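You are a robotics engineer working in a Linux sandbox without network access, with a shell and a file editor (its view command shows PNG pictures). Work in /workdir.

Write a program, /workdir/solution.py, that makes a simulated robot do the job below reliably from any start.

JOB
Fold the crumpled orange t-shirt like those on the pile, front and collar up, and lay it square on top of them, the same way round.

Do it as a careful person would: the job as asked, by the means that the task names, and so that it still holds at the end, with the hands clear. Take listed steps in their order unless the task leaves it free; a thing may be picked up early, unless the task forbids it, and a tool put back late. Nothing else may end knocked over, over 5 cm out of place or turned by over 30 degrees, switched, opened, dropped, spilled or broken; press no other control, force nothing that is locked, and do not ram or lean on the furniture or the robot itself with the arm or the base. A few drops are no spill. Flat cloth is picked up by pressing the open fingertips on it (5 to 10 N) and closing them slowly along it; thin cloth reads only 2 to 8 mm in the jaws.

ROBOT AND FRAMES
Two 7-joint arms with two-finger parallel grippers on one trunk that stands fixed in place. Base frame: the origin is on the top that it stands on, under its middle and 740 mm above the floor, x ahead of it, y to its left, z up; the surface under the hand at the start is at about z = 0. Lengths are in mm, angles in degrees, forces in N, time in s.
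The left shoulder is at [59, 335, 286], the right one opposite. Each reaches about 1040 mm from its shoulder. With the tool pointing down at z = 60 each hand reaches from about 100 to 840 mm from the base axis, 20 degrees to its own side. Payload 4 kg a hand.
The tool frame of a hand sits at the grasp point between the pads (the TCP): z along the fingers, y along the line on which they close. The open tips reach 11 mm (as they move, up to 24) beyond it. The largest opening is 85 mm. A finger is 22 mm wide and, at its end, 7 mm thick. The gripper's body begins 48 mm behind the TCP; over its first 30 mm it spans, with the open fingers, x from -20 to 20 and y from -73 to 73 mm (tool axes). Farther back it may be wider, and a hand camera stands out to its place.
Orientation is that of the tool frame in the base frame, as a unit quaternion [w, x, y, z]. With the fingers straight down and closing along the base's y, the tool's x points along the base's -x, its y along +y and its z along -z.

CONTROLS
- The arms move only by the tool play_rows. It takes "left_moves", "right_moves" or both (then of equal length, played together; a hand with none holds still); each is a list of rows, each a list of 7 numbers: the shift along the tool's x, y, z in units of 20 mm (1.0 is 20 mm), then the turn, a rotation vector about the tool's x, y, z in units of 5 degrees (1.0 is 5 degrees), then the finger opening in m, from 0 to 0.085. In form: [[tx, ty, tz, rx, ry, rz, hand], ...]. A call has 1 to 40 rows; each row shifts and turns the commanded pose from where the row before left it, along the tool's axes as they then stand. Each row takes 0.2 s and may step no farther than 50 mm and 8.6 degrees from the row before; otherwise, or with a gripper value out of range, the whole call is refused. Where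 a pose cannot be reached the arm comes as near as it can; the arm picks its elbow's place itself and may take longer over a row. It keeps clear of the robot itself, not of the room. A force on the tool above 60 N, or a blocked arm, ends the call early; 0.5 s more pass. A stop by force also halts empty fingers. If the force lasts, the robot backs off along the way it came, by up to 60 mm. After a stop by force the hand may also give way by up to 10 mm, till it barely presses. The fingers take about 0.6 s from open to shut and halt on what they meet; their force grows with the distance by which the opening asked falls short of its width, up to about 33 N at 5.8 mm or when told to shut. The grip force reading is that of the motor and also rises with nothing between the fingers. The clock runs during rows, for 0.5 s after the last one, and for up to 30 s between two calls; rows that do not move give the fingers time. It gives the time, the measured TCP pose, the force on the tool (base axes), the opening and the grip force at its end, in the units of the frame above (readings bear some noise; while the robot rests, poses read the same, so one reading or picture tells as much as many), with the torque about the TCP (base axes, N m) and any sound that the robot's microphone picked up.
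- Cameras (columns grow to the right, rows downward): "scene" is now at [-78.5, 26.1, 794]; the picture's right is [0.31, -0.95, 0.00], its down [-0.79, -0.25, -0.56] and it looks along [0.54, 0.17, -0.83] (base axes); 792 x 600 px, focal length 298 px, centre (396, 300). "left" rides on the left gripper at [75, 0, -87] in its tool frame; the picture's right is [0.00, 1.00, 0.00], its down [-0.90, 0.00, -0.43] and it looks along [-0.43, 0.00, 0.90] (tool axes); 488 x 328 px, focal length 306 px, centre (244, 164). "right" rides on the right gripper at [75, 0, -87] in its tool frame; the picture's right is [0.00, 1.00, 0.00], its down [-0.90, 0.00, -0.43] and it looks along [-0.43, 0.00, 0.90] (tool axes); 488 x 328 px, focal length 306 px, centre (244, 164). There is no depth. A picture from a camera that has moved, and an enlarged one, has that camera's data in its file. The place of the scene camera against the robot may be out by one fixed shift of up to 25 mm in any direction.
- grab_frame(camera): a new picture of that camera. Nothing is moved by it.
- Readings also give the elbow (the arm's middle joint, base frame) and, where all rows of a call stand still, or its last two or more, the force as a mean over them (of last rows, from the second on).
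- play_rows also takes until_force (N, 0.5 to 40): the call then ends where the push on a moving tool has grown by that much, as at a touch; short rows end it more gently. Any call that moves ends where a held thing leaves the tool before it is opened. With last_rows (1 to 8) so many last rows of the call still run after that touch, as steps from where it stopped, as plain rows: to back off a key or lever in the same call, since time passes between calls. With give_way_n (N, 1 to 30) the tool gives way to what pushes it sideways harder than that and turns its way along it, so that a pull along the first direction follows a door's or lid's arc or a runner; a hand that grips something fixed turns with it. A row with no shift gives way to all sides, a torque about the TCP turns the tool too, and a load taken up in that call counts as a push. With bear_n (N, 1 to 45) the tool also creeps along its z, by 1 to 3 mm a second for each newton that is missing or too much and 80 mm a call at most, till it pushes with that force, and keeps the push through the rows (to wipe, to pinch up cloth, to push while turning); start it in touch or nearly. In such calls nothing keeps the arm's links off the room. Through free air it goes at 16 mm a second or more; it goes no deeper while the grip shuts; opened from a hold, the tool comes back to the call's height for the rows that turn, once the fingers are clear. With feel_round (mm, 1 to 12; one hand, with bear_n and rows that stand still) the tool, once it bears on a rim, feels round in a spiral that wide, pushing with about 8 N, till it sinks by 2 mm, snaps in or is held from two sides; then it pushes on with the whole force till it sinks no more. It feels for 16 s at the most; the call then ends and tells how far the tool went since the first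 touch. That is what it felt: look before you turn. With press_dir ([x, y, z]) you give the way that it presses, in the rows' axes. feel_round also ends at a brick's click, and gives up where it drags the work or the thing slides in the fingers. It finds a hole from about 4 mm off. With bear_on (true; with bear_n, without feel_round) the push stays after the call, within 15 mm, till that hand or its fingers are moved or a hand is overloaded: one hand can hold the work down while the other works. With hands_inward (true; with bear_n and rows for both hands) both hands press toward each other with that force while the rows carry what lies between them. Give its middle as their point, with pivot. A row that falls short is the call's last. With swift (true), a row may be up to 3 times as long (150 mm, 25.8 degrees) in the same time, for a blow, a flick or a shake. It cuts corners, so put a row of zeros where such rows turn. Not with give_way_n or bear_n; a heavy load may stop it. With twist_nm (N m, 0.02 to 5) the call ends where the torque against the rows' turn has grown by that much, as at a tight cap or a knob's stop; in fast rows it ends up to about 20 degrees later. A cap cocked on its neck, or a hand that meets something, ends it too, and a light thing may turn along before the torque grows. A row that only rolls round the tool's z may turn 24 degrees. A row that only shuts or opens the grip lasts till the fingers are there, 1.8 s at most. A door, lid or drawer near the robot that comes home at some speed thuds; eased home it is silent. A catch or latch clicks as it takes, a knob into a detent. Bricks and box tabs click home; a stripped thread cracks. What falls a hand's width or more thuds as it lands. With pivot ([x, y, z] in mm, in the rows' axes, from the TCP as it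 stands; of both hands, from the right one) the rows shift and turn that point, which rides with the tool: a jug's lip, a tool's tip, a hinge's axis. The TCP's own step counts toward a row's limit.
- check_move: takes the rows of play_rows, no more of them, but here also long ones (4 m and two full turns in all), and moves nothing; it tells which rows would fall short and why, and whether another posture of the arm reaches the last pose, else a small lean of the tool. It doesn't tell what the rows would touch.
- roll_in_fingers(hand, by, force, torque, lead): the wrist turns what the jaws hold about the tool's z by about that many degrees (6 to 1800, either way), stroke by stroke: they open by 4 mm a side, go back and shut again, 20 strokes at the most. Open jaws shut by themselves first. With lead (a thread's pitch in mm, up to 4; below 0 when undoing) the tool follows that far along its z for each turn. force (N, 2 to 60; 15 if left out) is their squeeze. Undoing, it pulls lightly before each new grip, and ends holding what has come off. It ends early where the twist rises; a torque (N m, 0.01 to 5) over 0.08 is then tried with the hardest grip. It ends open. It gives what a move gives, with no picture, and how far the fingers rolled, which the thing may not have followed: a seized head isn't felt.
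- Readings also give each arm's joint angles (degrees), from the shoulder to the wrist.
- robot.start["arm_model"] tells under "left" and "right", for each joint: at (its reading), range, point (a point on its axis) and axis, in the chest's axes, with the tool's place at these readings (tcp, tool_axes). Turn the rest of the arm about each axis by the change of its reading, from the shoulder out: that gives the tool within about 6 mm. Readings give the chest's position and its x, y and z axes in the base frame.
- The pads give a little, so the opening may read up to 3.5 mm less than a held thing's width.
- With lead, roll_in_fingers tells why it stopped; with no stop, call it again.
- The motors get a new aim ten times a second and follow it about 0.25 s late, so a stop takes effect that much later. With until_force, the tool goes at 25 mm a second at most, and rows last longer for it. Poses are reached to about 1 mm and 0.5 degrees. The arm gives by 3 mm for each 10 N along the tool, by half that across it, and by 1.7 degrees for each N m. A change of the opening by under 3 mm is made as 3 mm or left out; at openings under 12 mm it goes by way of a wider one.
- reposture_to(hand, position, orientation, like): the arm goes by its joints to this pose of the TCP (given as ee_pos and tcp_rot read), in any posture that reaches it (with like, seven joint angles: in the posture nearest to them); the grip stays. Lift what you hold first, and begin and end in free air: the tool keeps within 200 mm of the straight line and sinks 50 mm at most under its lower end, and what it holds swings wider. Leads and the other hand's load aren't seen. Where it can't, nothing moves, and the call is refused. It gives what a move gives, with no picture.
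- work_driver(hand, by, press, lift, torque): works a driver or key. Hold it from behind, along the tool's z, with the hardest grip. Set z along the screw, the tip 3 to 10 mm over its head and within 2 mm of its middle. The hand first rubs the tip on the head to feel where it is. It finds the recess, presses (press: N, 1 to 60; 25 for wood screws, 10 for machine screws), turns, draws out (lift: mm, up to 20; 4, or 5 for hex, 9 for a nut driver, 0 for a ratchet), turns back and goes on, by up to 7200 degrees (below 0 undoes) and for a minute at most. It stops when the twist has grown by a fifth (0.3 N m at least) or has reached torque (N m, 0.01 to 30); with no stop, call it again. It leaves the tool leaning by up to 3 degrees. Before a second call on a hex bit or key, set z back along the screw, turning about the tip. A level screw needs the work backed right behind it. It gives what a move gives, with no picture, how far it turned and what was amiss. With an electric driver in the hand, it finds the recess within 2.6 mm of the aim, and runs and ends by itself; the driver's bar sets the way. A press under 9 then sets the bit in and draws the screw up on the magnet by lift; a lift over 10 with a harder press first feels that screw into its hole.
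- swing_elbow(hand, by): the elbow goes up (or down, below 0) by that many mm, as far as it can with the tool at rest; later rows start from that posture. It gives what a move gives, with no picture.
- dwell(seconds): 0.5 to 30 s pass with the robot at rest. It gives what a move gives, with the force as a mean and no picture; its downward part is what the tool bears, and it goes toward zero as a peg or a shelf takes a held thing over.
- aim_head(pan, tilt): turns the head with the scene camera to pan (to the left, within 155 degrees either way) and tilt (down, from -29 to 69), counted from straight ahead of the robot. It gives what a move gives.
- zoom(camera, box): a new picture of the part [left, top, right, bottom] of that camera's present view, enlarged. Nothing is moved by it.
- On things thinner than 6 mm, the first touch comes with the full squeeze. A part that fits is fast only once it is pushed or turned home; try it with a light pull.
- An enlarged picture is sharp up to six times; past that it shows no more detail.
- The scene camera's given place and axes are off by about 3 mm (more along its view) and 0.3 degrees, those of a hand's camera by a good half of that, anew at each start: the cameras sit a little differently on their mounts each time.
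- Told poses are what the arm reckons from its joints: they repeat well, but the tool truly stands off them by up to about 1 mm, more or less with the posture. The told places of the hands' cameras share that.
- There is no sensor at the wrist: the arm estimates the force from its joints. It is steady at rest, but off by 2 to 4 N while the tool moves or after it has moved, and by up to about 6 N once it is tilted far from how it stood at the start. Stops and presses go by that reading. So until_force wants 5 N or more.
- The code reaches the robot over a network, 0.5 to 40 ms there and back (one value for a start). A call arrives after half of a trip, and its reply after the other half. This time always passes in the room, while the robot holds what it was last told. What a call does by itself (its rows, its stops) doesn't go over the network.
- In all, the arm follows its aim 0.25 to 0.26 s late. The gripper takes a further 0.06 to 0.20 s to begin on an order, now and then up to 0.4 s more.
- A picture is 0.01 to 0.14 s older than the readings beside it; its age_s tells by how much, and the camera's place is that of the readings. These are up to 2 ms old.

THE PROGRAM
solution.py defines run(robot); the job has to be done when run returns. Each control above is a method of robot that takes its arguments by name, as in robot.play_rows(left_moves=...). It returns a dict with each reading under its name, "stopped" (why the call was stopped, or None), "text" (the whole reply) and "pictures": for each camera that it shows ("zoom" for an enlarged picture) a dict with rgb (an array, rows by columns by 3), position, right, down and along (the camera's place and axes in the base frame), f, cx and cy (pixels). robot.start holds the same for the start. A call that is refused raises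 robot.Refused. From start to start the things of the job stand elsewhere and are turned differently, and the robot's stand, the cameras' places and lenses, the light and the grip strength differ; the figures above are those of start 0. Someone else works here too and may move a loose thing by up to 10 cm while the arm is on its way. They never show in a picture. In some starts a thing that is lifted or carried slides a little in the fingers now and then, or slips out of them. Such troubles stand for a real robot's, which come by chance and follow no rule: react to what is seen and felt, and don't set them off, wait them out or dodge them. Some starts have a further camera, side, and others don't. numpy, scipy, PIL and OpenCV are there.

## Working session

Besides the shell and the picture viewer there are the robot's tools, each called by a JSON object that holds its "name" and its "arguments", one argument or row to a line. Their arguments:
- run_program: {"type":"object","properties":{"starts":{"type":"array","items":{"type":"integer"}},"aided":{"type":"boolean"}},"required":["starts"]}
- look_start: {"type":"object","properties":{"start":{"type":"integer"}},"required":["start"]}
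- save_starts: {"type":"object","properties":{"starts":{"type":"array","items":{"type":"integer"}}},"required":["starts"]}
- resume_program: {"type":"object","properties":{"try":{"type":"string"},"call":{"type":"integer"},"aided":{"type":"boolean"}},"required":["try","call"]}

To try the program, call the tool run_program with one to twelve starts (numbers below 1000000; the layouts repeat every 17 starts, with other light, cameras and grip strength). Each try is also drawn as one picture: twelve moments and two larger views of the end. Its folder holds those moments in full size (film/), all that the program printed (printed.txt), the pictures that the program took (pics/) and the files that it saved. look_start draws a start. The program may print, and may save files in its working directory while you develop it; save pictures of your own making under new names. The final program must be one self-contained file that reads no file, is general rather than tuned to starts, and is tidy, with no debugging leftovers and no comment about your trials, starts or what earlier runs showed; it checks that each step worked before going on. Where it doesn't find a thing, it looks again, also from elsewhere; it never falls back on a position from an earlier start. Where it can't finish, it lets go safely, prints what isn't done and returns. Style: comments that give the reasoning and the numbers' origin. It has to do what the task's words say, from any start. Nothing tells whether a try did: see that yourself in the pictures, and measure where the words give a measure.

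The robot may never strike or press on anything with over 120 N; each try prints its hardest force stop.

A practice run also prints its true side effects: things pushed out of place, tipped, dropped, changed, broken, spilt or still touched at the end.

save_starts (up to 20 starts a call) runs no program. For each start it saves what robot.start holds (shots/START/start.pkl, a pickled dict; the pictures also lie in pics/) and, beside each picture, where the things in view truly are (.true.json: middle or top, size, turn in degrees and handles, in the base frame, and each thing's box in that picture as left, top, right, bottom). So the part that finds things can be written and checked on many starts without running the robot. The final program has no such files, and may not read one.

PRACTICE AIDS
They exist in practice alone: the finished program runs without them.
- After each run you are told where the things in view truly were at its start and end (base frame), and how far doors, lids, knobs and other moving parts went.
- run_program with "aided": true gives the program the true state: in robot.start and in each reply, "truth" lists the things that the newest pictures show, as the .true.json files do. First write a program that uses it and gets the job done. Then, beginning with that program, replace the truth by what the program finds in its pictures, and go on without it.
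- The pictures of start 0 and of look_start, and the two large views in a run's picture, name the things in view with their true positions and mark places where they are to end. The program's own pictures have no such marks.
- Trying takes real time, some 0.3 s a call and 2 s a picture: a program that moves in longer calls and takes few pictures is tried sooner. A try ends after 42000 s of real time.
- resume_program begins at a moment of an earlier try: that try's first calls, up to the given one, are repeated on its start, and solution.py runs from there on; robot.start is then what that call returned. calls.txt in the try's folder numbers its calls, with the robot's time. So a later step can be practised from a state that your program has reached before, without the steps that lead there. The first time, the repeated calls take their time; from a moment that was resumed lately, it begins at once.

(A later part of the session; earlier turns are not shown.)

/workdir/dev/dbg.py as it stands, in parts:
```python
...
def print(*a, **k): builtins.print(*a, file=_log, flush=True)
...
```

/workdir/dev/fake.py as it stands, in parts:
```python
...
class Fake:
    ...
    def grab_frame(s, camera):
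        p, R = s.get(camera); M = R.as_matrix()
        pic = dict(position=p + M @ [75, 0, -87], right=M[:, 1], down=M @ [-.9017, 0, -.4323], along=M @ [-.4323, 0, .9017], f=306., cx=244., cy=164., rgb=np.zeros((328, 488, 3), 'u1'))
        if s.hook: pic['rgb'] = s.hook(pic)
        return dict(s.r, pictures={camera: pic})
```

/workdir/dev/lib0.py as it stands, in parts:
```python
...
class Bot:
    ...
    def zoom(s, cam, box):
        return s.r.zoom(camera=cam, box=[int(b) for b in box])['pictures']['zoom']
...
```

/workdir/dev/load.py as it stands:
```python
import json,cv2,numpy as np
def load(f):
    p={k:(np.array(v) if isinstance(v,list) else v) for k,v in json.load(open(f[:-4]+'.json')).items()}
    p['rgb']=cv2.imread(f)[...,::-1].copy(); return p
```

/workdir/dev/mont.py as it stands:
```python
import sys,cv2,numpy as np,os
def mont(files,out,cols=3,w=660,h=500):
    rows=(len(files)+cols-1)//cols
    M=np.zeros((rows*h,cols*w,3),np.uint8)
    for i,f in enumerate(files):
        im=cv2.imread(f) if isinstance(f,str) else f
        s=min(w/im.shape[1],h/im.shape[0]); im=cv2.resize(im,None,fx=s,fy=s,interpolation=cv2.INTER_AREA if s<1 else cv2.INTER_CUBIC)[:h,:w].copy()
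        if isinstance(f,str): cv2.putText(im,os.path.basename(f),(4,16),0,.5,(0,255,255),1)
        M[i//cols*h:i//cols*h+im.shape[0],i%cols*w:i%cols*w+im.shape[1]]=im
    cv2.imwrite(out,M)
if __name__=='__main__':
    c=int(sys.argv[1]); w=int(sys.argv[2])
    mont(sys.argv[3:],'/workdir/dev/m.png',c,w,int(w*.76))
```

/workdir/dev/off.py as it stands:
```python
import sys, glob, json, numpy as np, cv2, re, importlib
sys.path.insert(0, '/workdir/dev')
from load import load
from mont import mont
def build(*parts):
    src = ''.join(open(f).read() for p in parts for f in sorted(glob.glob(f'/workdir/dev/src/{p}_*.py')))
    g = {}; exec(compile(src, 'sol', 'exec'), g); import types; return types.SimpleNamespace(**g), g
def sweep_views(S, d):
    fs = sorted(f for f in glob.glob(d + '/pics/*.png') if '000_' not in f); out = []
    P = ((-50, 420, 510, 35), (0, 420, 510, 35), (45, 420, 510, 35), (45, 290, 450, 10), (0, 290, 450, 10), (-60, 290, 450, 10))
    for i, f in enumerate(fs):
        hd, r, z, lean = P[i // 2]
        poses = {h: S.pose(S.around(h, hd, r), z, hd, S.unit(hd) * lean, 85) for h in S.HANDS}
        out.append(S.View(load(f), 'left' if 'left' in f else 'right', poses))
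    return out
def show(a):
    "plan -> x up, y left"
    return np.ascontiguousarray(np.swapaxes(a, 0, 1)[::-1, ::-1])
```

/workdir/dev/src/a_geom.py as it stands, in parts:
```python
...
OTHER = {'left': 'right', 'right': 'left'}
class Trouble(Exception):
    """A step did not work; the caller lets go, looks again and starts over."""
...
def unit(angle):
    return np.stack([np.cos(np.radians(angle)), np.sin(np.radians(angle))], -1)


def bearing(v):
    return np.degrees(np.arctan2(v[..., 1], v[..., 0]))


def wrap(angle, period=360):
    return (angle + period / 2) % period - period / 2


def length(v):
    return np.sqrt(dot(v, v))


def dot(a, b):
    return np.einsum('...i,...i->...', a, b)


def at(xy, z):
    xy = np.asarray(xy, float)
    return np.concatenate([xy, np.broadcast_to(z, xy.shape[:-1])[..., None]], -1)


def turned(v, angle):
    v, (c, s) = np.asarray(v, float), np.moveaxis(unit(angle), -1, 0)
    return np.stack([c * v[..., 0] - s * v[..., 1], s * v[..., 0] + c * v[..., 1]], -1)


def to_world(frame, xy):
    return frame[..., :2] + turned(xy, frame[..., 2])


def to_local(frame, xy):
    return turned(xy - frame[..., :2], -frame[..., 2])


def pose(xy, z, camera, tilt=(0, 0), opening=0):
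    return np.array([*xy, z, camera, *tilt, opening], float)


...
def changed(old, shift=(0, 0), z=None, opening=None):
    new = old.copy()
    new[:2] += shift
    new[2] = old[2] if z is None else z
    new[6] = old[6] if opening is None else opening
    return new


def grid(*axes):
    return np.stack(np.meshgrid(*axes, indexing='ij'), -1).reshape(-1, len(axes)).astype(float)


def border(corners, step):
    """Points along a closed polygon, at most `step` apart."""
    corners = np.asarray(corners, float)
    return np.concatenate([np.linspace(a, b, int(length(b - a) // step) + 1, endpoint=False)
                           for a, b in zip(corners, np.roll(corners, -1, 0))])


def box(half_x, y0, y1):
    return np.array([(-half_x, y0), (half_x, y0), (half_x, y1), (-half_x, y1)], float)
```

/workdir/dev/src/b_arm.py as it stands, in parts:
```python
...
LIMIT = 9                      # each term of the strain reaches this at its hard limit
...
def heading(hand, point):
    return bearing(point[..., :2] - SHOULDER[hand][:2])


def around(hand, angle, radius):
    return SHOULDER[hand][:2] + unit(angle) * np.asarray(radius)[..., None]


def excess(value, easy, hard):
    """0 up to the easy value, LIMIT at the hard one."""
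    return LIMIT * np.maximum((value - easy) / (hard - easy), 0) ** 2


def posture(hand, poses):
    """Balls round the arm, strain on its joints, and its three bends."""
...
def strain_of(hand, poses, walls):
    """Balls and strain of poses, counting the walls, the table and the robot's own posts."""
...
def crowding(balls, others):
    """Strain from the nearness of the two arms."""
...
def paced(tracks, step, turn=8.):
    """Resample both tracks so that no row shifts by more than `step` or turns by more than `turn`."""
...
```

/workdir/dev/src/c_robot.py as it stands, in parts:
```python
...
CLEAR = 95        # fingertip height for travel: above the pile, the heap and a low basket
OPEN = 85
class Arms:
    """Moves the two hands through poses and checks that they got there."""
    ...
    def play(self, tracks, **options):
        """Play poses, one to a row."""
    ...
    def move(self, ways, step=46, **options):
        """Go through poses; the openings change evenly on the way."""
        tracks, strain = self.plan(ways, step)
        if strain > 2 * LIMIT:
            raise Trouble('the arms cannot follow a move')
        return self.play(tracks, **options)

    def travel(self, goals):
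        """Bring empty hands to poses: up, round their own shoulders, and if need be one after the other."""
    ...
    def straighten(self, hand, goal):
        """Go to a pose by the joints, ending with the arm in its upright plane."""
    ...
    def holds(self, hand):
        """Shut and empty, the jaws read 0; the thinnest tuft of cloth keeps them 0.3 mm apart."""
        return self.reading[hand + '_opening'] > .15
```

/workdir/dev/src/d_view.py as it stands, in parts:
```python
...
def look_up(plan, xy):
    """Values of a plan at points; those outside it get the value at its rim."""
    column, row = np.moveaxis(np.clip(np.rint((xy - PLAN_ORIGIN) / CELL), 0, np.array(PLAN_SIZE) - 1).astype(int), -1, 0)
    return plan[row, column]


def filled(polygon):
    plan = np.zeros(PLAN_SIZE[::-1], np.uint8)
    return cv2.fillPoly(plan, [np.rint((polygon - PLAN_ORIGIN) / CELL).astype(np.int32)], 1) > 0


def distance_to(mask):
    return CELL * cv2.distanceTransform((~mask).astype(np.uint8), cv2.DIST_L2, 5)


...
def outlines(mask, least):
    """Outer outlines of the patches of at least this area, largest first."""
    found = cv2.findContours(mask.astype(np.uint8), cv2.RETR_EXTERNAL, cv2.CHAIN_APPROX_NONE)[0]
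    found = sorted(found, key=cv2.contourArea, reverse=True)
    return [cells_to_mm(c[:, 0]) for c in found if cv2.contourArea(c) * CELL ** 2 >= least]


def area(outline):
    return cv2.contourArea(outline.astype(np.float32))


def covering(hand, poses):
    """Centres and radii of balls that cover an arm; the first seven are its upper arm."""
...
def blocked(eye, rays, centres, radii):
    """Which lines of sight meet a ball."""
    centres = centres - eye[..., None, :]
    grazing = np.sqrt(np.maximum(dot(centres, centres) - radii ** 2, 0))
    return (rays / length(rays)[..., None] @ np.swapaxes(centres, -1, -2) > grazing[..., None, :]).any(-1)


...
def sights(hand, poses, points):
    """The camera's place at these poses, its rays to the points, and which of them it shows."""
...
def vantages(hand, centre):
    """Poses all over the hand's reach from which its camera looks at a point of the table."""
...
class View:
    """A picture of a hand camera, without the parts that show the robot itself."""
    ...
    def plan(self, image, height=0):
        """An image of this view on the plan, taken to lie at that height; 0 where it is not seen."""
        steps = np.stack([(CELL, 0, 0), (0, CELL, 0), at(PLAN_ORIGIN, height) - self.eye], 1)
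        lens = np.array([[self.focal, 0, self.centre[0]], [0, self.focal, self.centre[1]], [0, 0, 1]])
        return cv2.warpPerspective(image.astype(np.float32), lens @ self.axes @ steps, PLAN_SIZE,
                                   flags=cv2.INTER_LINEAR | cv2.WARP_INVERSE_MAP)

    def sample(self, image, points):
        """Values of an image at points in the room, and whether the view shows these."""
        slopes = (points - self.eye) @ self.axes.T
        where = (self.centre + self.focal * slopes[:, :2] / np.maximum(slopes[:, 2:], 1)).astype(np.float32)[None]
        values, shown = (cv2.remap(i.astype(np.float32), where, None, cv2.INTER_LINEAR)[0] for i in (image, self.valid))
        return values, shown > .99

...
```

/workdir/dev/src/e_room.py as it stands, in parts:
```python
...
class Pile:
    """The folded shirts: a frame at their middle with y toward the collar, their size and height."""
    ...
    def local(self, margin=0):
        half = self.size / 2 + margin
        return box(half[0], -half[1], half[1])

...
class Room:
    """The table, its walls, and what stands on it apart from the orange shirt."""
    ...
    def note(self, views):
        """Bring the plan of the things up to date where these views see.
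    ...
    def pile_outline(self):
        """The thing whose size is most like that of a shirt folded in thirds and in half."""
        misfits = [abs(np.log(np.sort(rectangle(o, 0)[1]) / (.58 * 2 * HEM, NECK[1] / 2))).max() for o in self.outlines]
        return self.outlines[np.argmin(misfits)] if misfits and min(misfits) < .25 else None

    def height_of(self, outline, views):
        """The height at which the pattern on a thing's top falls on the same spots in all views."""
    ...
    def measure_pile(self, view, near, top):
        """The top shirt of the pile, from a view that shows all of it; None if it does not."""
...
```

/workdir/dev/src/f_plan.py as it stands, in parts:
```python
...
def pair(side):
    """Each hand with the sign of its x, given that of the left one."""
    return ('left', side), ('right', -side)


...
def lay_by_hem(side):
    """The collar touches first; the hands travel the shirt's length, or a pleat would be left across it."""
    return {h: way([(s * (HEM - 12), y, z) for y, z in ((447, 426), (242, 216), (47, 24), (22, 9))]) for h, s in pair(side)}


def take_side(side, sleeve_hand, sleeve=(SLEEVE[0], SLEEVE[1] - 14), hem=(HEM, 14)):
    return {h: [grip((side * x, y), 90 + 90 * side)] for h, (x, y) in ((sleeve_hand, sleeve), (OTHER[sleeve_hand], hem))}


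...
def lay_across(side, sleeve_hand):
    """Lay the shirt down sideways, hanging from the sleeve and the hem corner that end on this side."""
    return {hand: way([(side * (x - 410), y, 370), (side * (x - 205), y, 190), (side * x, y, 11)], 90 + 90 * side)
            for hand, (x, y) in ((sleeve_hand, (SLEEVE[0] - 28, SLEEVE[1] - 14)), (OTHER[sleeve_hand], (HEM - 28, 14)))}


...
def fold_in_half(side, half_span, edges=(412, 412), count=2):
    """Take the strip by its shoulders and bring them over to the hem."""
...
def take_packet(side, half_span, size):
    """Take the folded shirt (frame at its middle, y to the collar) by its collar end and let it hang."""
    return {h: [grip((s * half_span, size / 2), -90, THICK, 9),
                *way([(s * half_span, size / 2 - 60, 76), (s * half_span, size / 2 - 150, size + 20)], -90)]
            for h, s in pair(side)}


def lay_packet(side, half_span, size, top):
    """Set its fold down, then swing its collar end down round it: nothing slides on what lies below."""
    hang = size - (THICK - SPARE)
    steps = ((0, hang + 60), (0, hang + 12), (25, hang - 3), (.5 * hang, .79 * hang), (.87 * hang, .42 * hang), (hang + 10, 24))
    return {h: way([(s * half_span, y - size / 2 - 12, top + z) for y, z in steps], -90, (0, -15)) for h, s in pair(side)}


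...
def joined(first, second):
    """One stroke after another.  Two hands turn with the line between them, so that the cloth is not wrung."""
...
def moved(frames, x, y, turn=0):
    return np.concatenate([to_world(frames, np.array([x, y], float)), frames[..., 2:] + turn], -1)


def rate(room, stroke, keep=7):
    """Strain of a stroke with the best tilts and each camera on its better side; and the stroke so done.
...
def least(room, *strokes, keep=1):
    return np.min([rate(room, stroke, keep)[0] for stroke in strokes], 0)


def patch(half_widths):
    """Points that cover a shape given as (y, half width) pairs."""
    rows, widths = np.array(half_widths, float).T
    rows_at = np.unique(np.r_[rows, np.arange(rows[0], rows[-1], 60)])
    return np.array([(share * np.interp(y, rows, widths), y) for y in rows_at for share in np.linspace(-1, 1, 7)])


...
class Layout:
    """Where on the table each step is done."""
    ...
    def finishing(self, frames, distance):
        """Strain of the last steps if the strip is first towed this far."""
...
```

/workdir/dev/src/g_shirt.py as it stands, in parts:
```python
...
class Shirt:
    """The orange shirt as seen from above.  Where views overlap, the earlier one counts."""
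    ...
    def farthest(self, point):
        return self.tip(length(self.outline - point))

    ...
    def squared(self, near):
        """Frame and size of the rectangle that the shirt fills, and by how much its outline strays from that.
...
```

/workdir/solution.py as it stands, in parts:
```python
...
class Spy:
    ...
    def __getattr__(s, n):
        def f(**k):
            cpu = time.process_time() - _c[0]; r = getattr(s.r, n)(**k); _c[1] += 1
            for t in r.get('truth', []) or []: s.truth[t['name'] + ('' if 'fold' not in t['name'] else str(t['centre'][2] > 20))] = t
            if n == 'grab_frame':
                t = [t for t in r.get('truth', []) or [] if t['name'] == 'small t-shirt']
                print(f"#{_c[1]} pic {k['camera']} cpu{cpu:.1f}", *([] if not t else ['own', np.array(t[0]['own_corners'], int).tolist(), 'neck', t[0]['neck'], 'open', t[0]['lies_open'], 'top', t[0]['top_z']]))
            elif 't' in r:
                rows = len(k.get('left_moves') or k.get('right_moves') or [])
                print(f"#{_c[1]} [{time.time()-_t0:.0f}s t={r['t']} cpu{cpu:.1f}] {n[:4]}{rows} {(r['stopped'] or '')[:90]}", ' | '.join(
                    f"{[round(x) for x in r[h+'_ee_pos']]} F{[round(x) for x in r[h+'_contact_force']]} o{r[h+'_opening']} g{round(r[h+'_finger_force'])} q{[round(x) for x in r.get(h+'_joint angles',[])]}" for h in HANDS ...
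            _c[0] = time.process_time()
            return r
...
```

```bash
cd /workdir/dev; cat > src/h_hands.py <<'E'
# ------------------------------------------------------------------ skills

def inward_of(grip):
    """A grip's direction into the cloth and its lean; it always leans that way a little."""
    along = unit(grip[3] - 90)
    lean = dot(grip[4:6], along)
    return along * np.sign(lean), abs(lean)


def spanned(poses, span):
    """Poses of both hands, moved apart or together to this distance."""
    line = poses['left'][..., :2] - poses['right'][..., :2]
    shift = line * (span / length(line) - 1)[..., None] / 2
    return {h: poses[h] + np.concatenate([sign * shift, 0 * poses[h][..., 2:]], -1) for h, sign in pair(1)}


def bridge(start, end, bulge):
    """A way from some poses to others for hands that hold the shirt: up first, and never farther apart."""
    share = np.array([0, .15, .3, .5, .7, .85, 1])

    def between(a, b):
        return np.linspace(a, b, 21)[np.rint(20 * share).astype(int)]

    ways = {h: between(start[h], end[h]) for h in start}
    middle = np.mean([way[:, :2] for way in ways.values()], 0)
    middle += unit(bearing(middle)) * bulge * np.sin(np.pi * share)[:, None]
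    half = 0
    if len(ways) == 2:
        lines = np.array([poses['left'][:2] - poses['right'][:2] for poses in (start, end)])
        half = unit(90 + between(*wrap(bearing(lines) - 90))) * between(*length(lines))[:, None] / 2
    for hand, way in ways.items():
        way[:, :2] = middle + half * dict(pair(1))[hand]
        way[:, 2] = np.interp(share, (0, .5), (max(start[hand][2], CLEAR), end[hand][2]))
        way[:, 3] = heading(hand, way) + between(*[wrap(p[hand][3] - heading(hand, p[hand])) for p in (start, end)])
        way[:, 6] = 0
    return {h: list(way) for h, way in ways.items()}


class Hands:
    """Looking, pinching, leading the cloth and letting it go."""

    def __init__(self, robot):
        self.robot, self.arms, self.room, self.holding = robot, Arms(robot), None, []

    def view(self, hand):
        return View(self.robot.grab_frame(camera=hand)['pictures'][hand], hand, self.arms.pose)

    def sweep(self):
        """Views of the whole table, from poses near the robot and high above what stands there."""
        def lookout(hand, angle, radius, z, lean):
            return pose(around(hand, angle, radius), z, angle, unit(angle) * lean, OPEN)

        arms, views = self.arms, []
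        arms.move({h: [changed(p, around(h, heading(h, p), 330) - p[:2], z=330)] for h, p in arms.pose.items()})
        for hand in HANDS:
            arms.straighten(hand, lookout(hand, np.clip(heading(hand, arms.pose[hand]), -25, 25), 370, 440, 25))
        for place in [(a, 420, 510, 35) for a in (-50, 0, 45)] + [(a, 290, 450, 10) for a in (45, 0, -60)]:
            arms.travel({h: lookout(h, *place) for h in HANDS})
            views += [self.view(h) for h in HANDS]
        return views

    def effort(self, hand, poses):
        """The price of going to poses: about 0.05 a row."""
        now = self.arms.pose[hand]
        roll = wrap(poses[:, 3] - heading(hand, poses)) - wrap(now[3] - heading(hand, now))
        return length(poses[:, :3] - now[:3]) / 900 + abs(roll) / 160

    def look_at(self, points):
        """Bring one camera over the points and the other to where it sees the rest; the hands in that order."""
        options = {}
        for hand in HANDS:
            poses = vantages(hand, points[:, :2].mean(0))
            balls, strain = strain_of(hand, poses, self.room.walls)
            poses, balls, strain = (part[strain < LIMIT / 2] for part in (poses, balls, strain))
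            eye, rays, shown = sights(hand, poses, points)
            # Near and steep is best: then the unknown height of the cloth matters least.
            blur = (length(rays) / 500 + 4 * (length(rays[..., :2]) / rays[..., 2]) ** 2).mean(1)
            options[hand] = poses, balls, eye, rays, shown, strain + self.effort(hand, poses), blur
        scores = {h: cost + blur + 30 * (~shown).mean(1) for h, (*_, shown, cost, blur) in options.items()}
        first = min(HANDS, key=lambda h: scores[h].min() if len(scores[h]) else np.inf)
        second = OTHER[first]
        goal, goal_balls, goal_eye, goal_rays, seen = (part[scores[first].argmin()] for part in options[first][:5])
        poses, balls, eye, rays, shown, cost, blur = options[second]
        shown = shown & ~blocked(eye, rays, *covering(first, goal))
        seen = seen & ~blocked(goal_eye, goal_rays, *covering(second, poses))
        score = cost + blur / 8 + 2 * crowding(balls, goal_balls) + (20 * ~seen + 20 * ~(seen | shown) + ~shown).mean(1)
        self.arms.travel({first: goal, second: poses[score.argmin()]})
        return first, second

    def find_shirt(self, points, height=4):
        """Look at the shirt where it is expected; if it isn't all there, look where it goes on, or everywhere."""
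        views = []
        for _ in range(3):
            for hand in self.look_at(at(points, height)):
                views.append(self.view(hand))
                shirt = Shirt(views, self.room, height)
                if shirt.found and shirt.whole:
                    self.room.note(views[:1])
                    return shirt
            if not shirt.found:
                shirt = Shirt(self.sweep(), self.room, height)
                if not shirt.found:
                    raise Trouble('the orange shirt is nowhere in view')
            middle = shirt.outline.mean(0)
            points = middle + 1.25 * (shirt.outline[::20] - middle)
        return shirt

    def park(self, hand, others):
        """A pose for an idle hand, out of the way of the other one and of the cloth that hangs from that."""
        angle, radius, z = grid(range(-105, 106, 15), (270, 350, 430), (250, 350, 450)).T
        now = self.arms.pose[hand]
        poses = np.c_[around(hand, angle, radius), z, angle + np.clip(wrap(now[3] - heading(hand, now)), -90, 90),
                      unit(angle) * (z[:, None] - 250) / 8, np.full(len(z), OPEN)]
        balls, strain = strain_of(hand, poses, self.room.walls)
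        near = crowding(balls[:, None], posture(OTHER[hand], others)[0] * 1.) + excess(length(poses[:, None, :2] - others[:, :2]), 350, 120)
        return poses[np.argmin(strain + near.max(1) + self.effort(hand, poses))]

    def approach(self, stroke):
        goals = {h: changed(poses[0], z=poses[0, 2] + CLEAR) for h, poses in stroke.items()}
        for hand, poses in stroke.items():
            if OTHER[hand] not in stroke:
                along = np.concatenate([np.linspace(a, b, 5) for a, b in zip(poses, poses[1:])])
                goals[OTHER[hand]] = self.park(OTHER[hand], along)
        self.arms.travel(goals)

    def aim(self, hand, grip, shirt):
        """Check from close by that the shirt lies as it was seen, and set the grip on its edge anew."""
        view, (inward, lean) = self.view(hand), inward_of(grip)
        spots = grip[:2] + 1.8 * DISC
        cloth, shown = view.sample(view.orange, at(spots, 8))
        depth = np.where(look_up(shirt.to_print, spots) > 30, look_up(shirt.depth, spots), 0)
        if np.mean(shown & (abs(depth) > 22) & ((cloth > .5) != (depth > 0))) > .05:
            raise Trouble('the shirt is not where it was seen')
        edge = grip[:2] - inward * (grip[6] - SPARE)
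        spots = edge + turned(grid(range(-16, 17), (-7, 0, 7)), bearing(inward))
        cloth, shown = (part.reshape(-1, 3) for part in view.sample(view.orange, at(spots, 1 + lean)))
        first = np.argmax((cloth > .5).any(1))
        return changed(grip, inward * (first - 16)) if first and shown.all() else grip

    def pinch(self, grips):
        """Close the fingers along the table, the inner ones standing still."""
        rows = {}
        for hand, grip in grips.items():
            inward, lean = inward_of(grip)
            slope = np.sin(np.radians(lean))
            corner = 9 * abs(np.sin(np.radians(dot(grip[4:6], unit(grip[3])))))    # a tipped finger stands on its corner
            # The outer finger, 7 mm thick, is aimed 1.5 mm into the table; the arm's give makes 5 N of that.
            rows[hand] = [changed(grip, -inward * o / 2, corner + max(grip[2], (o + 7) * slope - 1.5) - o / 2 * slope, o)
                          for o in np.linspace(grip[6], 0, 7)]
        self.arms.play({h: [changed(r[0], z=r[0][2] + up) for up in (62, 26, 7, 0)] for h, r in rows.items()})
        self.holding = list(grips)
        if lean < 3:
            self.arms.play(rows, bear_n=7)
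        else:
            self.arms.play({h: r[1:] for h, r in rows.items()})
        if min(self.arms.reading[h + '_finger_force'] for h in grips) < 25:
            self.arms.play({h: [changed(self.arms.pose[h], opening=0)] for h in grips})
        self.check_hold()

    def check_hold(self):
        if not all(self.arms.holds(h) for h in self.holding):
            raise Trouble('a hand holds no cloth')

    def carry(self, goals):
        """Bring the cloth to poses of the hands that hold it."""
        start, plans = {h: self.arms.pose[h] for h in goals}, []
        for bulge in (0, 70, -70, 140):
            plans.append(self.arms.plan(bridge(start, goals, bulge), 42))
            if plans[-1][1] < LIMIT / 2:
                break
        tracks, strain = min(plans, key=lambda plan: plan[1])
        if strain > 2 * LIMIT:
            raise Trouble('no free way for the shirt')
        self.arms.play(tracks)
        self.check_hold()

    def span(self):
        return length(self.arms.pose['left'][:2] - self.arms.pose['right'][:2])

    def stretch(self, span):
        """Draw the hands apart to this span, or till the cloth between them is taut; the span to go on with."""
        if span - self.span() < 8:
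            return span
        goals = spanned(self.arms.pose, span)
        count = int((span - self.span()) / 9) + 1
        taut = self.arms.play({h: np.linspace(self.arms.pose[h], goals[h], count + 1)[1:] for h in HANDS}, until_force=5)
        self.check_hold()
        return self.span() - 8 * taut

    def release(self, directions):
        """Open a little and wipe along the table: that smooths the tuft out and leaves nothing on the fingers."""
        now = self.arms.pose
        self.arms.play({h: [changed(now[h], far * d, now[h][2] + up, 16)
                            for far, up in ((5, 0), (10, 0), (19, 0), (27, 0), (35, 0), (35, 35), (35, 70))]
                        for h, d in directions.items()})
        self.holding = []

    def perform(self, shirt, options, step=32, hang=None, span=None):
        """Do the easiest of some strokes; returns its number.

        The cloth is carried to the pose numbered `hang`, and there stretched to `span` at the most.
        """
        ratings = [rate(self.room, stroke) for stroke in options]
        choice = int(np.argmin([strain for strain, _ in ratings]))
        strain, stroke = ratings[choice]
        if strain > 2 * LIMIT:
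            raise Trouble('the hands cannot reach')
        self.approach(stroke)
        self.pinch({h: self.aim(h, poses[0], shirt) for h, poses in stroke.items()})
        rest = {h: poses[hang or 1:] for h, poses in stroke.items()}
        if hang:
            if hang > 1:
                self.arms.move({h: list(poses[1:hang]) for h, poses in stroke.items()}, step)
            if span:
                rest = spanned(rest, min(span, self.span()))
            self.carry({h: poses[0] for h, poses in rest.items()})
            if span:
                rest = spanned(rest, self.stretch(span))
            rest = {h: poses[1:] for h, poses in rest.items()}
        self.arms.move({h: list(poses) for h, poses in rest.items()}, step)
        self.check_hold()
        self.release({h: unit(bearing(poses[-1] - poses[-2])) for h, poses in stroke.items()})
        return choice

    def let_go(self):
        """After trouble: set down what is still held, open, and lift the hands clear."""
        arms = self.arms
        held = [h for h in self.holding if arms.holds(h)]
        self.holding = []
        steps = [lambda: arms.move({h: [changed(arms.pose[h], z=min(arms.pose[h][2], CLEAR))] for h in held})] if held else []
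        steps += [lambda: arms.play({h: [changed(p, opening=max(p[6], THIN))] for h, p in arms.pose.items()}),
                  lambda: arms.move({h: [changed(p, z=max(p[2], 1.5 * CLEAR))] for h, p in arms.pose.items()})]
        for step in steps:
            try:
                step()
            except Trouble as trouble:
                print('while letting go:', trouble)

    def push(self, pile, shift):
        """Slide the pile by the sides of the open fingers, set against its lowest shirt."""
        along, options = unit(bearing(shift)), []
        # The fingers are 22 mm wide.  They lean back, so that the gripper stays clear of the upper shirts.
        contact = -along * (abs(along) @ pile.size / 2 + 12)
        spots = to_world(pile.frame, np.array([contact - 22 * along, contact + shift]))
        ahead = pile.frame[2] + bearing(shift)
        for hand, flip, lean, sideways in ((h, f, l, s) for h in HANDS for f in (0, 180) for l in (12, 24, 36) for s in (0, 8, -8)):
            poses = np.array([pose(spot, 10 + abs(sideways) * .8, ahead + flip, turned((lean, sideways), ahead), OPEN) for spot in spots])
            strain = strain_of(hand, np.linspace(*poses, 5), self.room.walls)[1].max()
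            options.append((strain + abs(lean - 24) / 12 + abs(sideways) / 4, hand, poses))
        strain, hand, poses = min(options, key=lambda option: option[0])
        if strain > 2 * LIMIT:
            raise Trouble('the pile cannot be pushed from there')
        self.approach({hand: poses})
        back = changed(poses[1], -22 * unit(ahead))
        for goal, step in ((poses[0], 30), (poses[1], 12), (back, 20), (changed(back, z=CLEAR), 45)):
            now = self.arms.pose[hand]
            self.arms.play({hand: paced({hand: np.array([now, [*goal[:3], *now[3:]]])}, step)[hand][1:]})


E
cat > src/i_job.py <<'E'
# --------------------------------------------------------------------- job
STEPS = 16


class Job:
    """Looks at the shirt, does the step that its state calls for, and looks again."""

    def __init__(self, robot):
        self.hands = Hands(robot)
        self.room = self.pile = self.layout = None
        self.expected = None        # points that the shirt should now cover
        self.frame = None           # the shirt's own frame, once it has lain flat and face down
        self.unfolding = 0          # how many of the unfolding steps are done
        self.lays = 0               # lays by the hem since the last of them
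        self.hand = None            # the hand that did the last drag
        self.shift = np.zeros(2)    # how far the pile stands from its place, in its own frame
        self.stacked = False

    def survey(self):
        views = self.hands.sweep()
        self.room = self.hands.room = Room(views)
        self.hands.arms.walls = self.room.walls
        shirt, outline = Shirt(views, self.room, 20), self.room.pile_outline()
        if not shirt.found or outline is None:
            raise Trouble('the shirt or the pile was not found')
        self.expected = shirt.outline[::20]
        self.pile = self.find_pile(outline, views=views)
        self.layout = Layout(self.room, self.pile)

    def find_pile(self, outline, views=None):
        """Measure the pile near an outline; look wider if it is not all there."""
        for scale in (1.3, 2.2, 3):
            middle = outline.mean(0)
            hands = self.hands.look_at(at(middle + scale * (border(outline, 60) - middle), 40))
            seen = [self.hands.view(h) for h in hands[:2 if views else 1]]
            top = self.room.height_of(outline, seen + views) if views else self.pile.top
            pile = self.room.measure_pile(seen[0], outline, top)
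            if pile:
                self.room.note(seen[:1])
                return pile
        raise Trouble('the pile was not found')

    def do(self, shirt, options, frame, shape, **how):
        self.expected = np.r_[shirt.outline[::20], to_world(frame, shape)]      # if it fails, it is anywhere there
        choice = self.hands.perform(shirt, options, **how)
        self.expected = to_world(frame, shape)
        return choice

    # Unfolding.  Whatever point a shirt hangs from, its lowest point is a sleeve or a hem corner.  Hung from that,
    # the lowest is the one diagonally opposite.  Held by these two, it shows a third; held by two neighbours,
    # it falls open.

    def drag(self, shirt, grips):
        options = [(h, joined({h: [g]}, put(self.layout.drags[h], drag(h)))) for g in grips for h in HANDS]
        self.expected = shirt.outline[::20]
        self.hand = options[self.hands.perform(shirt, [stroke for _, stroke in options], step=42, hang=1)][0]
        self.expected = to_world(self.layout.drags[self.hand], DRAGGED)

    def drag_heap(self, shirt):
        spots = grid(*[range(-150, 151, 25)] * 2) + shirt.outline.mean(0)
        spots = spots[look_up(shirt.depth, spots) > min(30, shirt.depth.max() / 2)]
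        spots = spots[np.random.permutation(len(spots))[:10]]
        self.drag(shirt, [pose(spot, 12, a + 90, 2 * unit(a), 60) for spot in spots for a in (0, 90)])

    def spread(self, shirt, tips, span):
        lay = put(self.layout.spread, spread(self.layout.spread_side, span))
        options = [joined({h: [grip(point, inward + turn)] for h, (point, inward), turn in zip(hands, tips, turns)}, lay)
                   for hands in (HANDS, HANDS[::-1]) for turns in grid(*[(0, -25, 25)] * 2)]
        self.do(shirt, options, self.layout.spread, SPREAD, hang=1, span=span)

    def unfold(self, shirt):
        stage, self.unfolding, self.lays = self.unfolding, 0, 0
        if stage == 0:
            self.drag_heap(shirt)
        elif stage <= 2:
            trailing = shirt.farthest(self.layout.drags[self.hand][:2])
            if stage == 1:
                self.drag(shirt, [grip(trailing[0], trailing[1] + turn) for turn in (0, -25, 25)])
            else:
                self.spread(shirt, (trailing, shirt.farthest(trailing[0])), 380)
        else:
            x, y = to_local(self.layout.spread, shirt.outline).T
            lowest = shirt.tip(y)
            ends = [shirt.tip(sign * x - y) for sign in (1, -1)]
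            self.spread(shirt, (lowest, max(ends, key=lambda end: length(end[0] - lowest[0]))), 470)
        self.unfolding = (stage + 1) % 5

    def lay_flat(self, shirt, frame, half):
        lay = put(self.layout.flat, lay_by_hem(-self.layout.side))
        corners = {s: grip((s * (half - 10), -shirt.edge(frame, 1, -1, s * (half - 10))), 90) for s in (1, -1)}
        options = [joined(put(frame, {h: [corners[s]] for h, s in pair(side)}), lay) for side in (1, -1)]
        self.lays += 1
        self.do(shirt, options, self.layout.flat, FLAT, step=30, hang=1, span=2 * HEM - 24)

    def side_grips(self, shirt, frame, side, sleeve_hand):
        x, y = to_local(frame, shirt.outline).T
        sleeve = y[np.argmax(side * x + y / 2)] - 14
        return take_side(side, sleeve_hand, *[(shirt.edge(frame, 0, side, y), y) for y in (sleeve, 14)])

    def turn_over(self, shirt, frame):
        options = [joined(put(frame, self.side_grips(shirt, frame, s, h)), put(self.layout.flat, lay_across(-s, h)))
                   for s in (1, -1) for h in HANDS]
        self.do(shirt, options, self.layout.flat, FLAT, step=30, hang=1, span=335)

    def fold_side(self, shirt, side, half_width):
        options = [put(self.frame, fold_side(self.side_grips(shirt, self.frame, side, h), side, half_width, 8)) for h in HANDS]
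        self.do(shirt, options, self.frame, FLAT, step=25)

    def halve(self, shirt, frame, size):
        """Fold the strip in half, after drawing it nearer if that makes the rest easier."""
        layout, half_span = self.layout, size[0] / 2 - 16
        self.frame = moved(frame, 0, -size[1] / 2)
        distance = min(TOWS, key=lambda d: layout.finishing(self.frame, d))
        if distance:
            stroke = put(self.frame, tow(-layout.side, half_span, distance))
            return self.do(shirt, [stroke], moved(self.frame, 0, -distance), STRIP, step=25)
        edges = [shirt.edge(self.frame, 1, 1, s * half_span) for _, s in pair(-layout.side)]
        self.do(shirt, [put(self.frame, fold_in_half(-layout.side, half_span, edges, 10))], self.frame, STRIP, step=32)

    def stack(self, shirt, frame, size):
        layout = self.layout
        if length(layout.shift - self.shift) > 0:
            self.pile = self.find_pile(self.pile.outline())
            self.hands.push(self.pile, layout.shift)
            self.pile.frame, self.shift = moved(self.pile.frame, *layout.shift), layout.shift
        self.pile = self.find_pile(self.pile.outline())
        half_span = size[0] / 2 - 22
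        stroke = joined(put(frame, take_packet(layout.side, half_span, size[1])),
                        put(self.pile.frame, lay_packet(layout.side, half_span, size[1], self.pile.top)))
        self.do(shirt, [stroke], self.pile.frame, self.pile.local(60), step=22, hang=3, span=2 * half_span + 4)
        self.stacked = True

    def fold(self, shirt):
        """Do the next fold if the shirt lies as the last one should have left it; tell whether it does."""
        width, long = self.pile.size
        frame, size, stray = shirt.squared(self.frame[2])
        print('squared', frame, size, stray, shirt.shows_print)
        if stray < 20 and abs(size[0] - width) < 18:
            if shirt.shows_print and abs(size[1] - long) < 24:
                self.stack(shirt, moved(frame, 0, 0, 180), size)
                return True
            if not shirt.shows_print and abs(size[1] - NECK[1]) < 24:
                self.halve(shirt, frame, size)
                return True
        for side in (1, -1):
            frame, misfit = shirt.fit(BODY[side * BODY[:, 0] < 60], self.frame)
            reach = np.array([shirt.edge(frame, 0, side, y) for y in range(30, 370, 30)])
            print('side', side, frame, misfit, reach)
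            if misfit < 16 and abs(reach - width / 2).max() < 18:
                self.frame = frame
                # The second fold makes up half of the first one's error: both the width and the collar's place count.
                self.fold_side(shirt, -side, width / 2 - (np.median(reach) - width / 2) / 2)
                return True
        return False

    def step(self):
        shirt = self.hands.find_shirt(self.expected)
        if self.frame is not None and self.fold(shirt):
            return
        self.frame, hem = None, shirt.hem()
        if hem:
            frame, misfit = shirt.fit(BODY, hem[0])
            print('hem', hem, frame, misfit, shirt.shows_print)
            in_place = length(to_world(frame, FLAT) - to_world(self.layout.flat, FLAT)).max() < 40
            if misfit < 30 and shirt.shows_print and self.lays < 3:
                return self.turn_over(shirt, frame)
            if misfit < 14 and in_place and not shirt.shows_print:
                self.frame, self.unfolding = frame, 0
                return self.fold_side(shirt, 1, self.pile.size[0] / 2)
            if self.lays < 3:
                return self.lay_flat(shirt, *hem)
        self.unfold(shirt)

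    def finish(self):
        shirt = self.hands.find_shirt(self.expected, self.pile.top + 8)
        frame, size, stray = shirt.squared(self.pile.frame[2])
        print('on pile', to_local(self.pile.frame, frame[:2]), wrap(frame[2] - self.pile.frame[2]), size, stray, shirt.shows_print)
        if length(self.shift):
            self.hands.push(self.pile, -self.shift)
            self.hands.find_shirt(to_world(moved(self.pile.frame, *-self.shift), self.pile.local(60)), self.pile.top + 8)


def run(robot):
    job = Job(robot)
    job.survey()
    for _ in range(STEPS):
        try:
            job.step()
            if job.stacked:
                return job.finish()
        except Trouble as trouble:
            print('trouble:', trouble)
            job.hands.let_go()
    print('Not done: the shirt is not folded and on the pile.')
E
python3 - <<'E'
import numpy as np
E
```

```text
(no output)
```

```bash
cd /workdir/dev; cat > t8.py <<'E'
"""whole program on a kinematic robot with scripted silhouettes"""
from off import *
from fake import Fake
import time, inspect
S, g = build('[a-i]'); np.set_printoptions(precision=0, suppress=True, linewidth=250)
k = int(sys.argv[1]); faceup = len(sys.argv) > 2
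fr = {0: (655, 484, 46), 14: (619, 448, 46), 2: (129, -555, -89), 9: (79, -505, -89)}[k]
V = sweep_views(S, f'../runs/018_start{k}'); R = S.Room(V)
W = dict(pile=np.array(fr, float), shirt=S.Shirt(V, R, 20).outline, pr=None, z=4)
PR = np.array([(-35, -90), (35, -90), (0, -10)], float)
def hook(pic):
    im = np.full((328, 488, 3), (150, 140, 125), 'u1')
    rays = S.at(np.moveaxis(np.indices((328, 488))[::-1], 0, -1) - (243.5, 163.5), 306) @ np.array([pic['right'], pic['down'], pic['along']])
    def draw(poly, z, c):
        xy = pic['position'][:2] - rays[..., :2] * (pic['position'][2] - z) / np.minimum(rays[..., 2:], -1)
        im[S.look_up(S.filled(poly), xy)] = c
    if k in (2, 9): draw(max(R.outlines, key=S.area), 20, (110, 130, 145))
    draw(S.to_world(W['pile'], S.box(92, -110, 110)), 38, (50, 90, 50)); draw(S.to_world(W['pile'], PR), 42, (200, 200, 200))
    draw(W['shirt'], W['z'], (170, 110, 40))
    if W['pr'] is not None: draw(W['pr'], W['z'], (200, 200, 200))
    return im
robot = Fake(k); robot.hook = hook
sweep = S.Hands.sweep
def sw(self): sweep(self); return V
S.Hands.sweep = sw
FULL = np.r_[S.HALF_OUTLINE, S.HALF_OUTLINE[-2:0:-1] * (-1, 1)]
perform = S.Hands.perform; rate = g['rate']; plan = S.Arms.plan; worst = []
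def pl(self, *a, **kw):
    r = plan(self, *a, **kw); worst.append(round(float(r[1]), 1)); return r
S.Arms.plan = pl
def pf(self, shirt, options, **kw):
    global faceup
    names = [f.function for f in inspect.stack()[1:5]]; job = inspect.stack()[1].frame.f_locals['self']; L = job.layout
    t = robot.r['t']; c = time.process_time(); print('   look strains', worst); worst.clear()
    rs = [rate(self.room, o)[0] for o in options]
    ch = perform(self, shirt, options, **kw); name = [n for n in names if n != 'do'][0]
    print(name, 'rating', round(min(rs), 1), 'plans', worst, 't', t, '->', robot.r['t'], 'cpu', round(time.process_time() - c, 1), {h: round(float(S.length(p[4:6]))) for h, p in self.arms.pose.items()}); worst.clear()
    W['pr'] = None
    if name == 'drag':
        h = list(options[ch])[0]; n = 290 if 'drag_heap' in names else 470
        W['shirt'] = S.to_world(L.drags[h], np.array([(0, -20), (70, 120), (80, n - 70), (-50, n), (-80, n - 150), (-50, 80)]))
    elif name == 'spread':
        W['shirt'] = S.to_world(L.spread, np.array([(-205, -15), (0, 50), (205, -15), (170, 150), (100, 310), (10, 290), (-170, 130)] if kw['span'] == 380 else [(-235, -10), (235, -10), (230, 60), (160, 70), (160, 305), (-160, 300), (-160, 70), (-230, 60)]))
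    elif name in ('lay_flat', 'turn_over'):
        W['shirt'] = S.to_world(L.flat, FULL)
        if name == 'turn_over': faceup = False
        if faceup: W['pr'] = S.to_world(L.flat, PR + (0, 330))
    elif name == 'fold_side':
        loc = S.to_local(job.frame, S.border(W['shirt'], 5)); s = 1 if loc[:, 0].max() > 120 else -1; loc[:, 0] = s * np.minimum(s * loc[:, 0], 92); W['shirt'] = S.to_world(job.frame, loc)
    elif name == 'halve':
        if len(list(options[0].values())[0]) == 2: W['shirt'] = W['shirt'] + (options[0]['left'][1] - options[0]['left'][0])[:2]
        else: W['shirt'] = S.to_world(job.frame, S.box(92, 0, 215)); W['pr'] = S.to_world(S.moved(job.frame, 0, 108, 180), PR); W['z'] = 8
    elif name == 'stack':
        W['shirt'] = S.to_world(W['pile'], S.box(92, -108, 108)); W['pr'] = S.to_world(W['pile'], PR); W['z'] = 50
    return ch
S.Hands.perform = pf
push = S.Hands.push
def pu(self, pile, shift):
    push(self, pile, shift); print('push', shift, worst, robot.r['t']); worst.clear(); d = S.turned(shift, W['pile'][2]); W['pile'][:2] += d
    if W['z'] > 30: W['shirt'] = W['shirt'] + d; W['pr'] = W['pr'] + d
S.Hands.push = pu
S.run(robot); print('end', robot.r['t'], time.process_time())
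E
(python3 t8.py 0 up > o0.txt 2>&1 &  python3 t8.py 2 up > o2.txt 2>&1; wait); cat o0.txt o2.txt
```

```text
sol:414: RuntimeWarning: overflow encountered in multiply
   look strains [0.0, 0.0, 0.0, 0.0, 0.0, 0.0, 0.0, 0.6, 0.0]
drag rating 0.1 plans [0.0, 0.6, 0.6] t 35.3 -> 50.7 cpu 0.2 {'left': 0, 'right': 12}
   look strains [0.0]
drag rating 0.2 plans [0.0, 0.6, 0.6] t 53.2 -> 69.8 cpu 0.1 {'left': 0, 'right': 25}
   look strains [0.0]
spread rating 0.2 plans [0.0, 0.1, 0.3] t 71.9 -> 86.9 cpu 0.2 {'left': 0, 'right': 0}
   look strains [0.0]
spread rating 0.2 plans [0.0, 0.0, 0.0] t 89.4 -> 107.9 cpu 0.2 {'left': 0, 'right': 0}
hem (array([508., 165.,  57.]), np.float64(158.12919366131175)) [511. 165.  56.] 109.84498 False
   look strains [0.6]
lay_flat rating 3.1 plans [0.6, 0.5, 1.2] t 110.4 -> 126.8 cpu 0.2 {'left': 18, 'right': 8}
hem (array([142.,  21., -51.]), np.float64(157.98330516633433)) [140.  19. -50.] 2.0 True
   look strains [-0.7, 0.0]
turn_over rating 0.6 plans [0.5, 0.0, 0.7] t 130.8 -> 145.6 cpu 0.2 {'left': 8, 'right': 8}
hem (array([142.,  21., -51.]), np.float64(157.96866390691858)) [140.  20. -50.] 2.8 False
   look strains [1.5, 0.0]
fold_side rating 0.3 plans [0.6, 0.1] t 150.2 -> 161.1 cpu 0.1 {'left': 0, 'right': 8}
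squared [275. 181. -47.] [258. 415.] 30.129852179589335 False
side 1 [139.  20. -50.] 2.0 [93. 93. 94. 93. 94. 94. 93. 94. 95. 94. 94. 94.]
   look strains [0.0]
fold_side rating 1.7 plans [0.0, 0.5] t 163.6 -> 174.9 cpu 0.2 {'left': 8, 'right': 8}
squared [301. 154. -50.] [185. 421.] 8.32448861317691 False
   look strains [0.8]
halve rating 1.9 plans [5.6, 5.6, 5.6, 5.6, 5.6, 5.6, 5.6, 5.6, 5.6, 0.3] t 178.0 -> 190.1 cpu 0.4 {'left': 8, 'right': 18}
squared [222.  89. -50.] [185. 216.] 2.036301336023385 True
   look strains [1.2, 25.8, 1.0]
stack rating 10.1 plans [4.9, 0.6, 0.9, 0.6, 0.8] t 195.7 -> 214.6 cpu 0.3 {'left': 21, 'right': 46}
on pile [ 0. -0.] -0.232668600840924 [186. 216.] 2.188421283459718 True
end 216.9 21.428594013
sol:414: RuntimeWarning: overflow encountered in multiply
   look strains [0.0, 0.0, 0.0, 0.0, 0.0, 0.0, 0.0, 0.0, 0.0]
drag rating 0.1 plans [0.0, 0.1, 0.0] t 32.9 -> 48.1 cpu 0.2 {'left': 0, 'right': 12}
   look strains [-6.8]
drag rating 0.1 plans [0.0, 0.0, 0.0] t 50.8 -> 65.8 cpu 0.1 {'left': 0, 'right': 12}
   look strains [-6.7]
spread rating 0.4 plans [0.2, 0.6, 0.0] t 68.7 -> 85.7 cpu 0.3 {'left': 0, 'right': 0}
   look strains [0.0]
spread rating 1.7 plans [0.5, 0.5, -0.3] t 88.4 -> 108.1 cpu 0.3 {'left': 16, 'right': 0}
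hem (array([396.,  77., 161.]), np.float64(158.0796975986786)) [396.  80. 161.] 109.84498 False
   look strains [0.2]
lay_flat rating 0.6 plans [0.0, 0.9, 0.2] t 111.0 -> 127.0 cpu 0.2 {'left': 8, 'right': 8}
hem (array([439., 108., 161.]), np.float64(158.2629082733523)) [440. 110. 160.] 2.8 True
   look strains [0.0]
turn_over rating 2.1 plans [0.0, 0.3, 0.0] t 129.7 -> 144.3 cpu 0.2 {'left': 0, 'right': 0}
hem (array([441., 108., 160.]), np.float64(158.27544638857702)) [441. 110. 160.] 2.8 False
   look strains [0.4]
fold_side rating 2.1 plans [0.0, 1.1] t 147.0 -> 159.1 cpu 0.2 {'left': 8, 'right': 11}
squared [405. -98. 163.] [257. 415.] 28.306289570769593 False
side 1 [441. 110. 160.] 2.0 [92. 93. 91. 93. 92. 92. 92. 92. 91. 92. 90. 91.]
   look strains [0.0]
fold_side rating 0.2 plans [0.3, 0.1] t 161.4 -> 173.3 cpu 0.1 {'left': 0, 'right': 8}
squared [369. -88. 160.] [182. 421.] 8.520437192531801 False
   look strains [0.0]
halve rating 0.4 plans [0.2, 0.0] t 175.8 -> 187.7 cpu 0.1 {'left': 0, 'right': 0}
squared [404.  10. 160.] [186. 216.] 1.5052610242851188 True
push [  0. 120.] [0.0, 0.5, 0.3] 202.0
   look strains [0.0]
stack rating 2.2 plans [3.0, 1.0, 0.1, 0.0] t 204.1 -> 223.4 cpu 0.2 {'left': 35, 'right': 17}
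on pile [ 3. -2.] -0.1279304041501632 [188. 220.] 2.0548818362565555 True
push [  -0. -120.] [0.0, 0.0] 234.6
end 237.1 22.263626044
```

```bash
cd /workdir/dev; sed -i 's/    return CELL \* cv2.distanceTransform((~mask).astype(np.uint8), cv2.DIST_L2, 5)/    return CELL * np.minimum(cv2.distanceTransform((~mask).astype(np.uint8), cv2.DIST_L2, 5), 1000)/' src/d_view.py
cat > dbg.py <<'E'

# ---- dev only
import builtins, time, pickle, zlib, base64, inspect
_log = open('log.txt', 'w'); _t0 = time.time(); _c = [time.process_time(), 0]
def print(*a, **k): builtins.print(*a, file=_log, flush=True)
np.set_printoptions(precision=0, suppress=True, linewidth=200)
class Spy:
    def __init__(s, r): s.r = r; s.start = r.start; s.Refused = r.Refused; s.last = {}
    def __getattr__(s, n):
        def f(**k):
            cpu = time.process_time() - _c[0]; r = getattr(s.r, n)(**k); _c[1] += 1
            if n in ('grab_frame', 'zoom'):
                T = r.get('truth', []) or []
                t = [t for t in T if t['name'] == 'small t-shirt']
                print(f"#{_c[1]} pic {k['camera']} cpu{cpu:.1f}", *([] if not t else ['own', np.array(t[0]['own_corners'], int).tolist(), 'neck', t[0]['neck'], 'open', t[0]['lies_open'], 'top', t[0]['top_z']]))
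                for t in T:
                    key = t['name'] + str(t['centre'][2] > 20)
                    if t['name'] != 'small t-shirt' and (key not in s.last or length(np.subtract(s.last[key], t['centre'])) > 2):
                        s.last[key] = t['centre']; print('   thing', {a: b for a, b in t.items() if a != 'box'})
            elif 't' in r:
                rows = len(k.get('left_moves') or k.get('right_moves') or [])
                who = [x.function for x in inspect.stack(0)[1:6] if x.function not in ('play', 'move', 'travel', '<lambda>')][0]
                print(f"#{_c[1]} [{time.time()-_t0:.0f}s t={r['t']} cpu{cpu:.1f}] {who}{rows} {(r['stopped'] or '')[:120]}", ' | '.join(
                    f"{[round(x) for x in r[h+'_ee_pos']]} F{[round(x) for x in r[h+'_contact_force']]} o{r[h+'_opening']} g{round(r[h+'_finger_force'])} q{[round(x) for x in r.get(h+'_joint angles',[])]}" for h in HANDS).replace(', ', ','))
            _c[0] = time.process_time()
            return r
        return f
def _dump(job):
    R = job.room
    d = dict(job={k: v for k, v in vars(job).items() if k not in ('hands', 'room', 'pile', 'layout')}, pile=vars(job.pile), pose=job.hands.arms.pose,
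             layout={k: v for k, v in vars(job.layout).items() if k not in ('room', 'pile')}, room={k: getattr(R, k) for k in ('corners', 'walls', 'things', 'blind')})
    open(f'state_{_c[1]}.txt', 'w').write(base64.b64encode(zlib.compress(pickle.dumps(d))).decode())
def _restore(job, text):
    d = pickle.loads(zlib.decompress(base64.b64decode(text))); vars(job).update(d['job'])
    R = job.room = job.hands.room = object.__new__(Room); vars(R).update(d['room']); R.top = filled(R.corners); R.to_edge = distance_to(~R.top) - distance_to(R.top)
    R.outlines = [cv2.convexHull(o.astype(np.float32))[:, 0].astype(float) for o in outlines(R.things, 2500)]
    R.to_things = distance_to(np.any([R.blind] + [filled(o) for o in R.outlines], 0)); job.hands.arms.walls = R.walls
    job.pile = Pile(**d['pile']); L = job.layout = object.__new__(Layout); vars(L).update(d['layout'], room=R, pile=job.pile)
_step = Job.step
def _logged_step(job):
    _dump(job); print(f'== step after call {_c[1]}', 'things', [(o.mean(0), round(area(o) / 100)) for o in job.room.outlines]); return _step(job)
Job.step = _logged_step
_survey = Job.survey
def _logged_survey(job):
    if 'STATE' in globals(): _c[1] = STATE_CALL; return _restore(job, STATE)
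    _survey(job); print('pile', vars(job.pile), 'layout', {k: v for k, v in vars(job.layout).items() if k not in ('room', 'pile')})
Job.survey = _logged_survey
_perform = Hands.perform
def _logged_perform(self, shirt, options, **k):
    print('-- do', [f.function for f in inspect.stack(0)[1:4] if f.function not in ('do', 'step', '_logged_step')], 'rating', round(min(rate(self.room, o)[0] for o in options), 1), k)
    return _perform(self, shirt, options, **k)
Hands.perform = _logged_perform
_aim = Hands.aim
def _logged_aim(self, hand, grip, shirt):
    g = _aim(self, hand, grip, shirt); print('   aim', hand, g, 'moved', round(dot(g[:2] - grip[:2], inward_of(grip)[0]))); return g
Hands.aim = _logged_aim
_find = Hands.find_shirt
def _logged_find(self, points, height=4):
    n = _c[1]; s = _find(self, points, height)
    open(f'shirt_{_c[1]}.txt', 'w').write(' '.join(f'{x:.0f}' for x in s.outline[::2].ravel()))
    if height > 20 or (s.shows_print and area(s.outline) < 50000):
        for h in HANDS:
            v = self.view(h); sl = (at(s.outline, height) - v.eye) @ v.axes.T; uv = v.centre + v.focal * sl[:, :2] / sl[:, 2:]
            b = np.clip(np.r_[uv.min(0) - 25, uv.max(0) + 25], 0, (488, 328, 488, 328))
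            if b[2] - b[0] > 40 and b[3] - b[1] > 40: self.robot.zoom(camera=h, box=[int(x) for x in b])
    return s
Hands.find_shirt = _logged_find
_run = run
def run(robot):
    try: _run(Spy(robot))
    except Exception:
        import traceback; print(traceback.format_exc()); raise
E
cat > build.sh <<'E'
#!/bin/bash
# build.sh [try call [patch.py]]
cd /workdir; cat dev/src/*_*.py > solution.py
[ -n "$3" ] && cat $3 >> solution.py
cat dev/dbg.py >> solution.py
[ -n "$2" ] && echo "STATE_CALL = $2; STATE = '$(cat runs/$1/state_$2.txt)'" >> solution.py
python3 -m py_compile solution.py && wc -l solution.py
E
chmod +x build.sh; ./build.sh
```

```text
1548 solution.py
```

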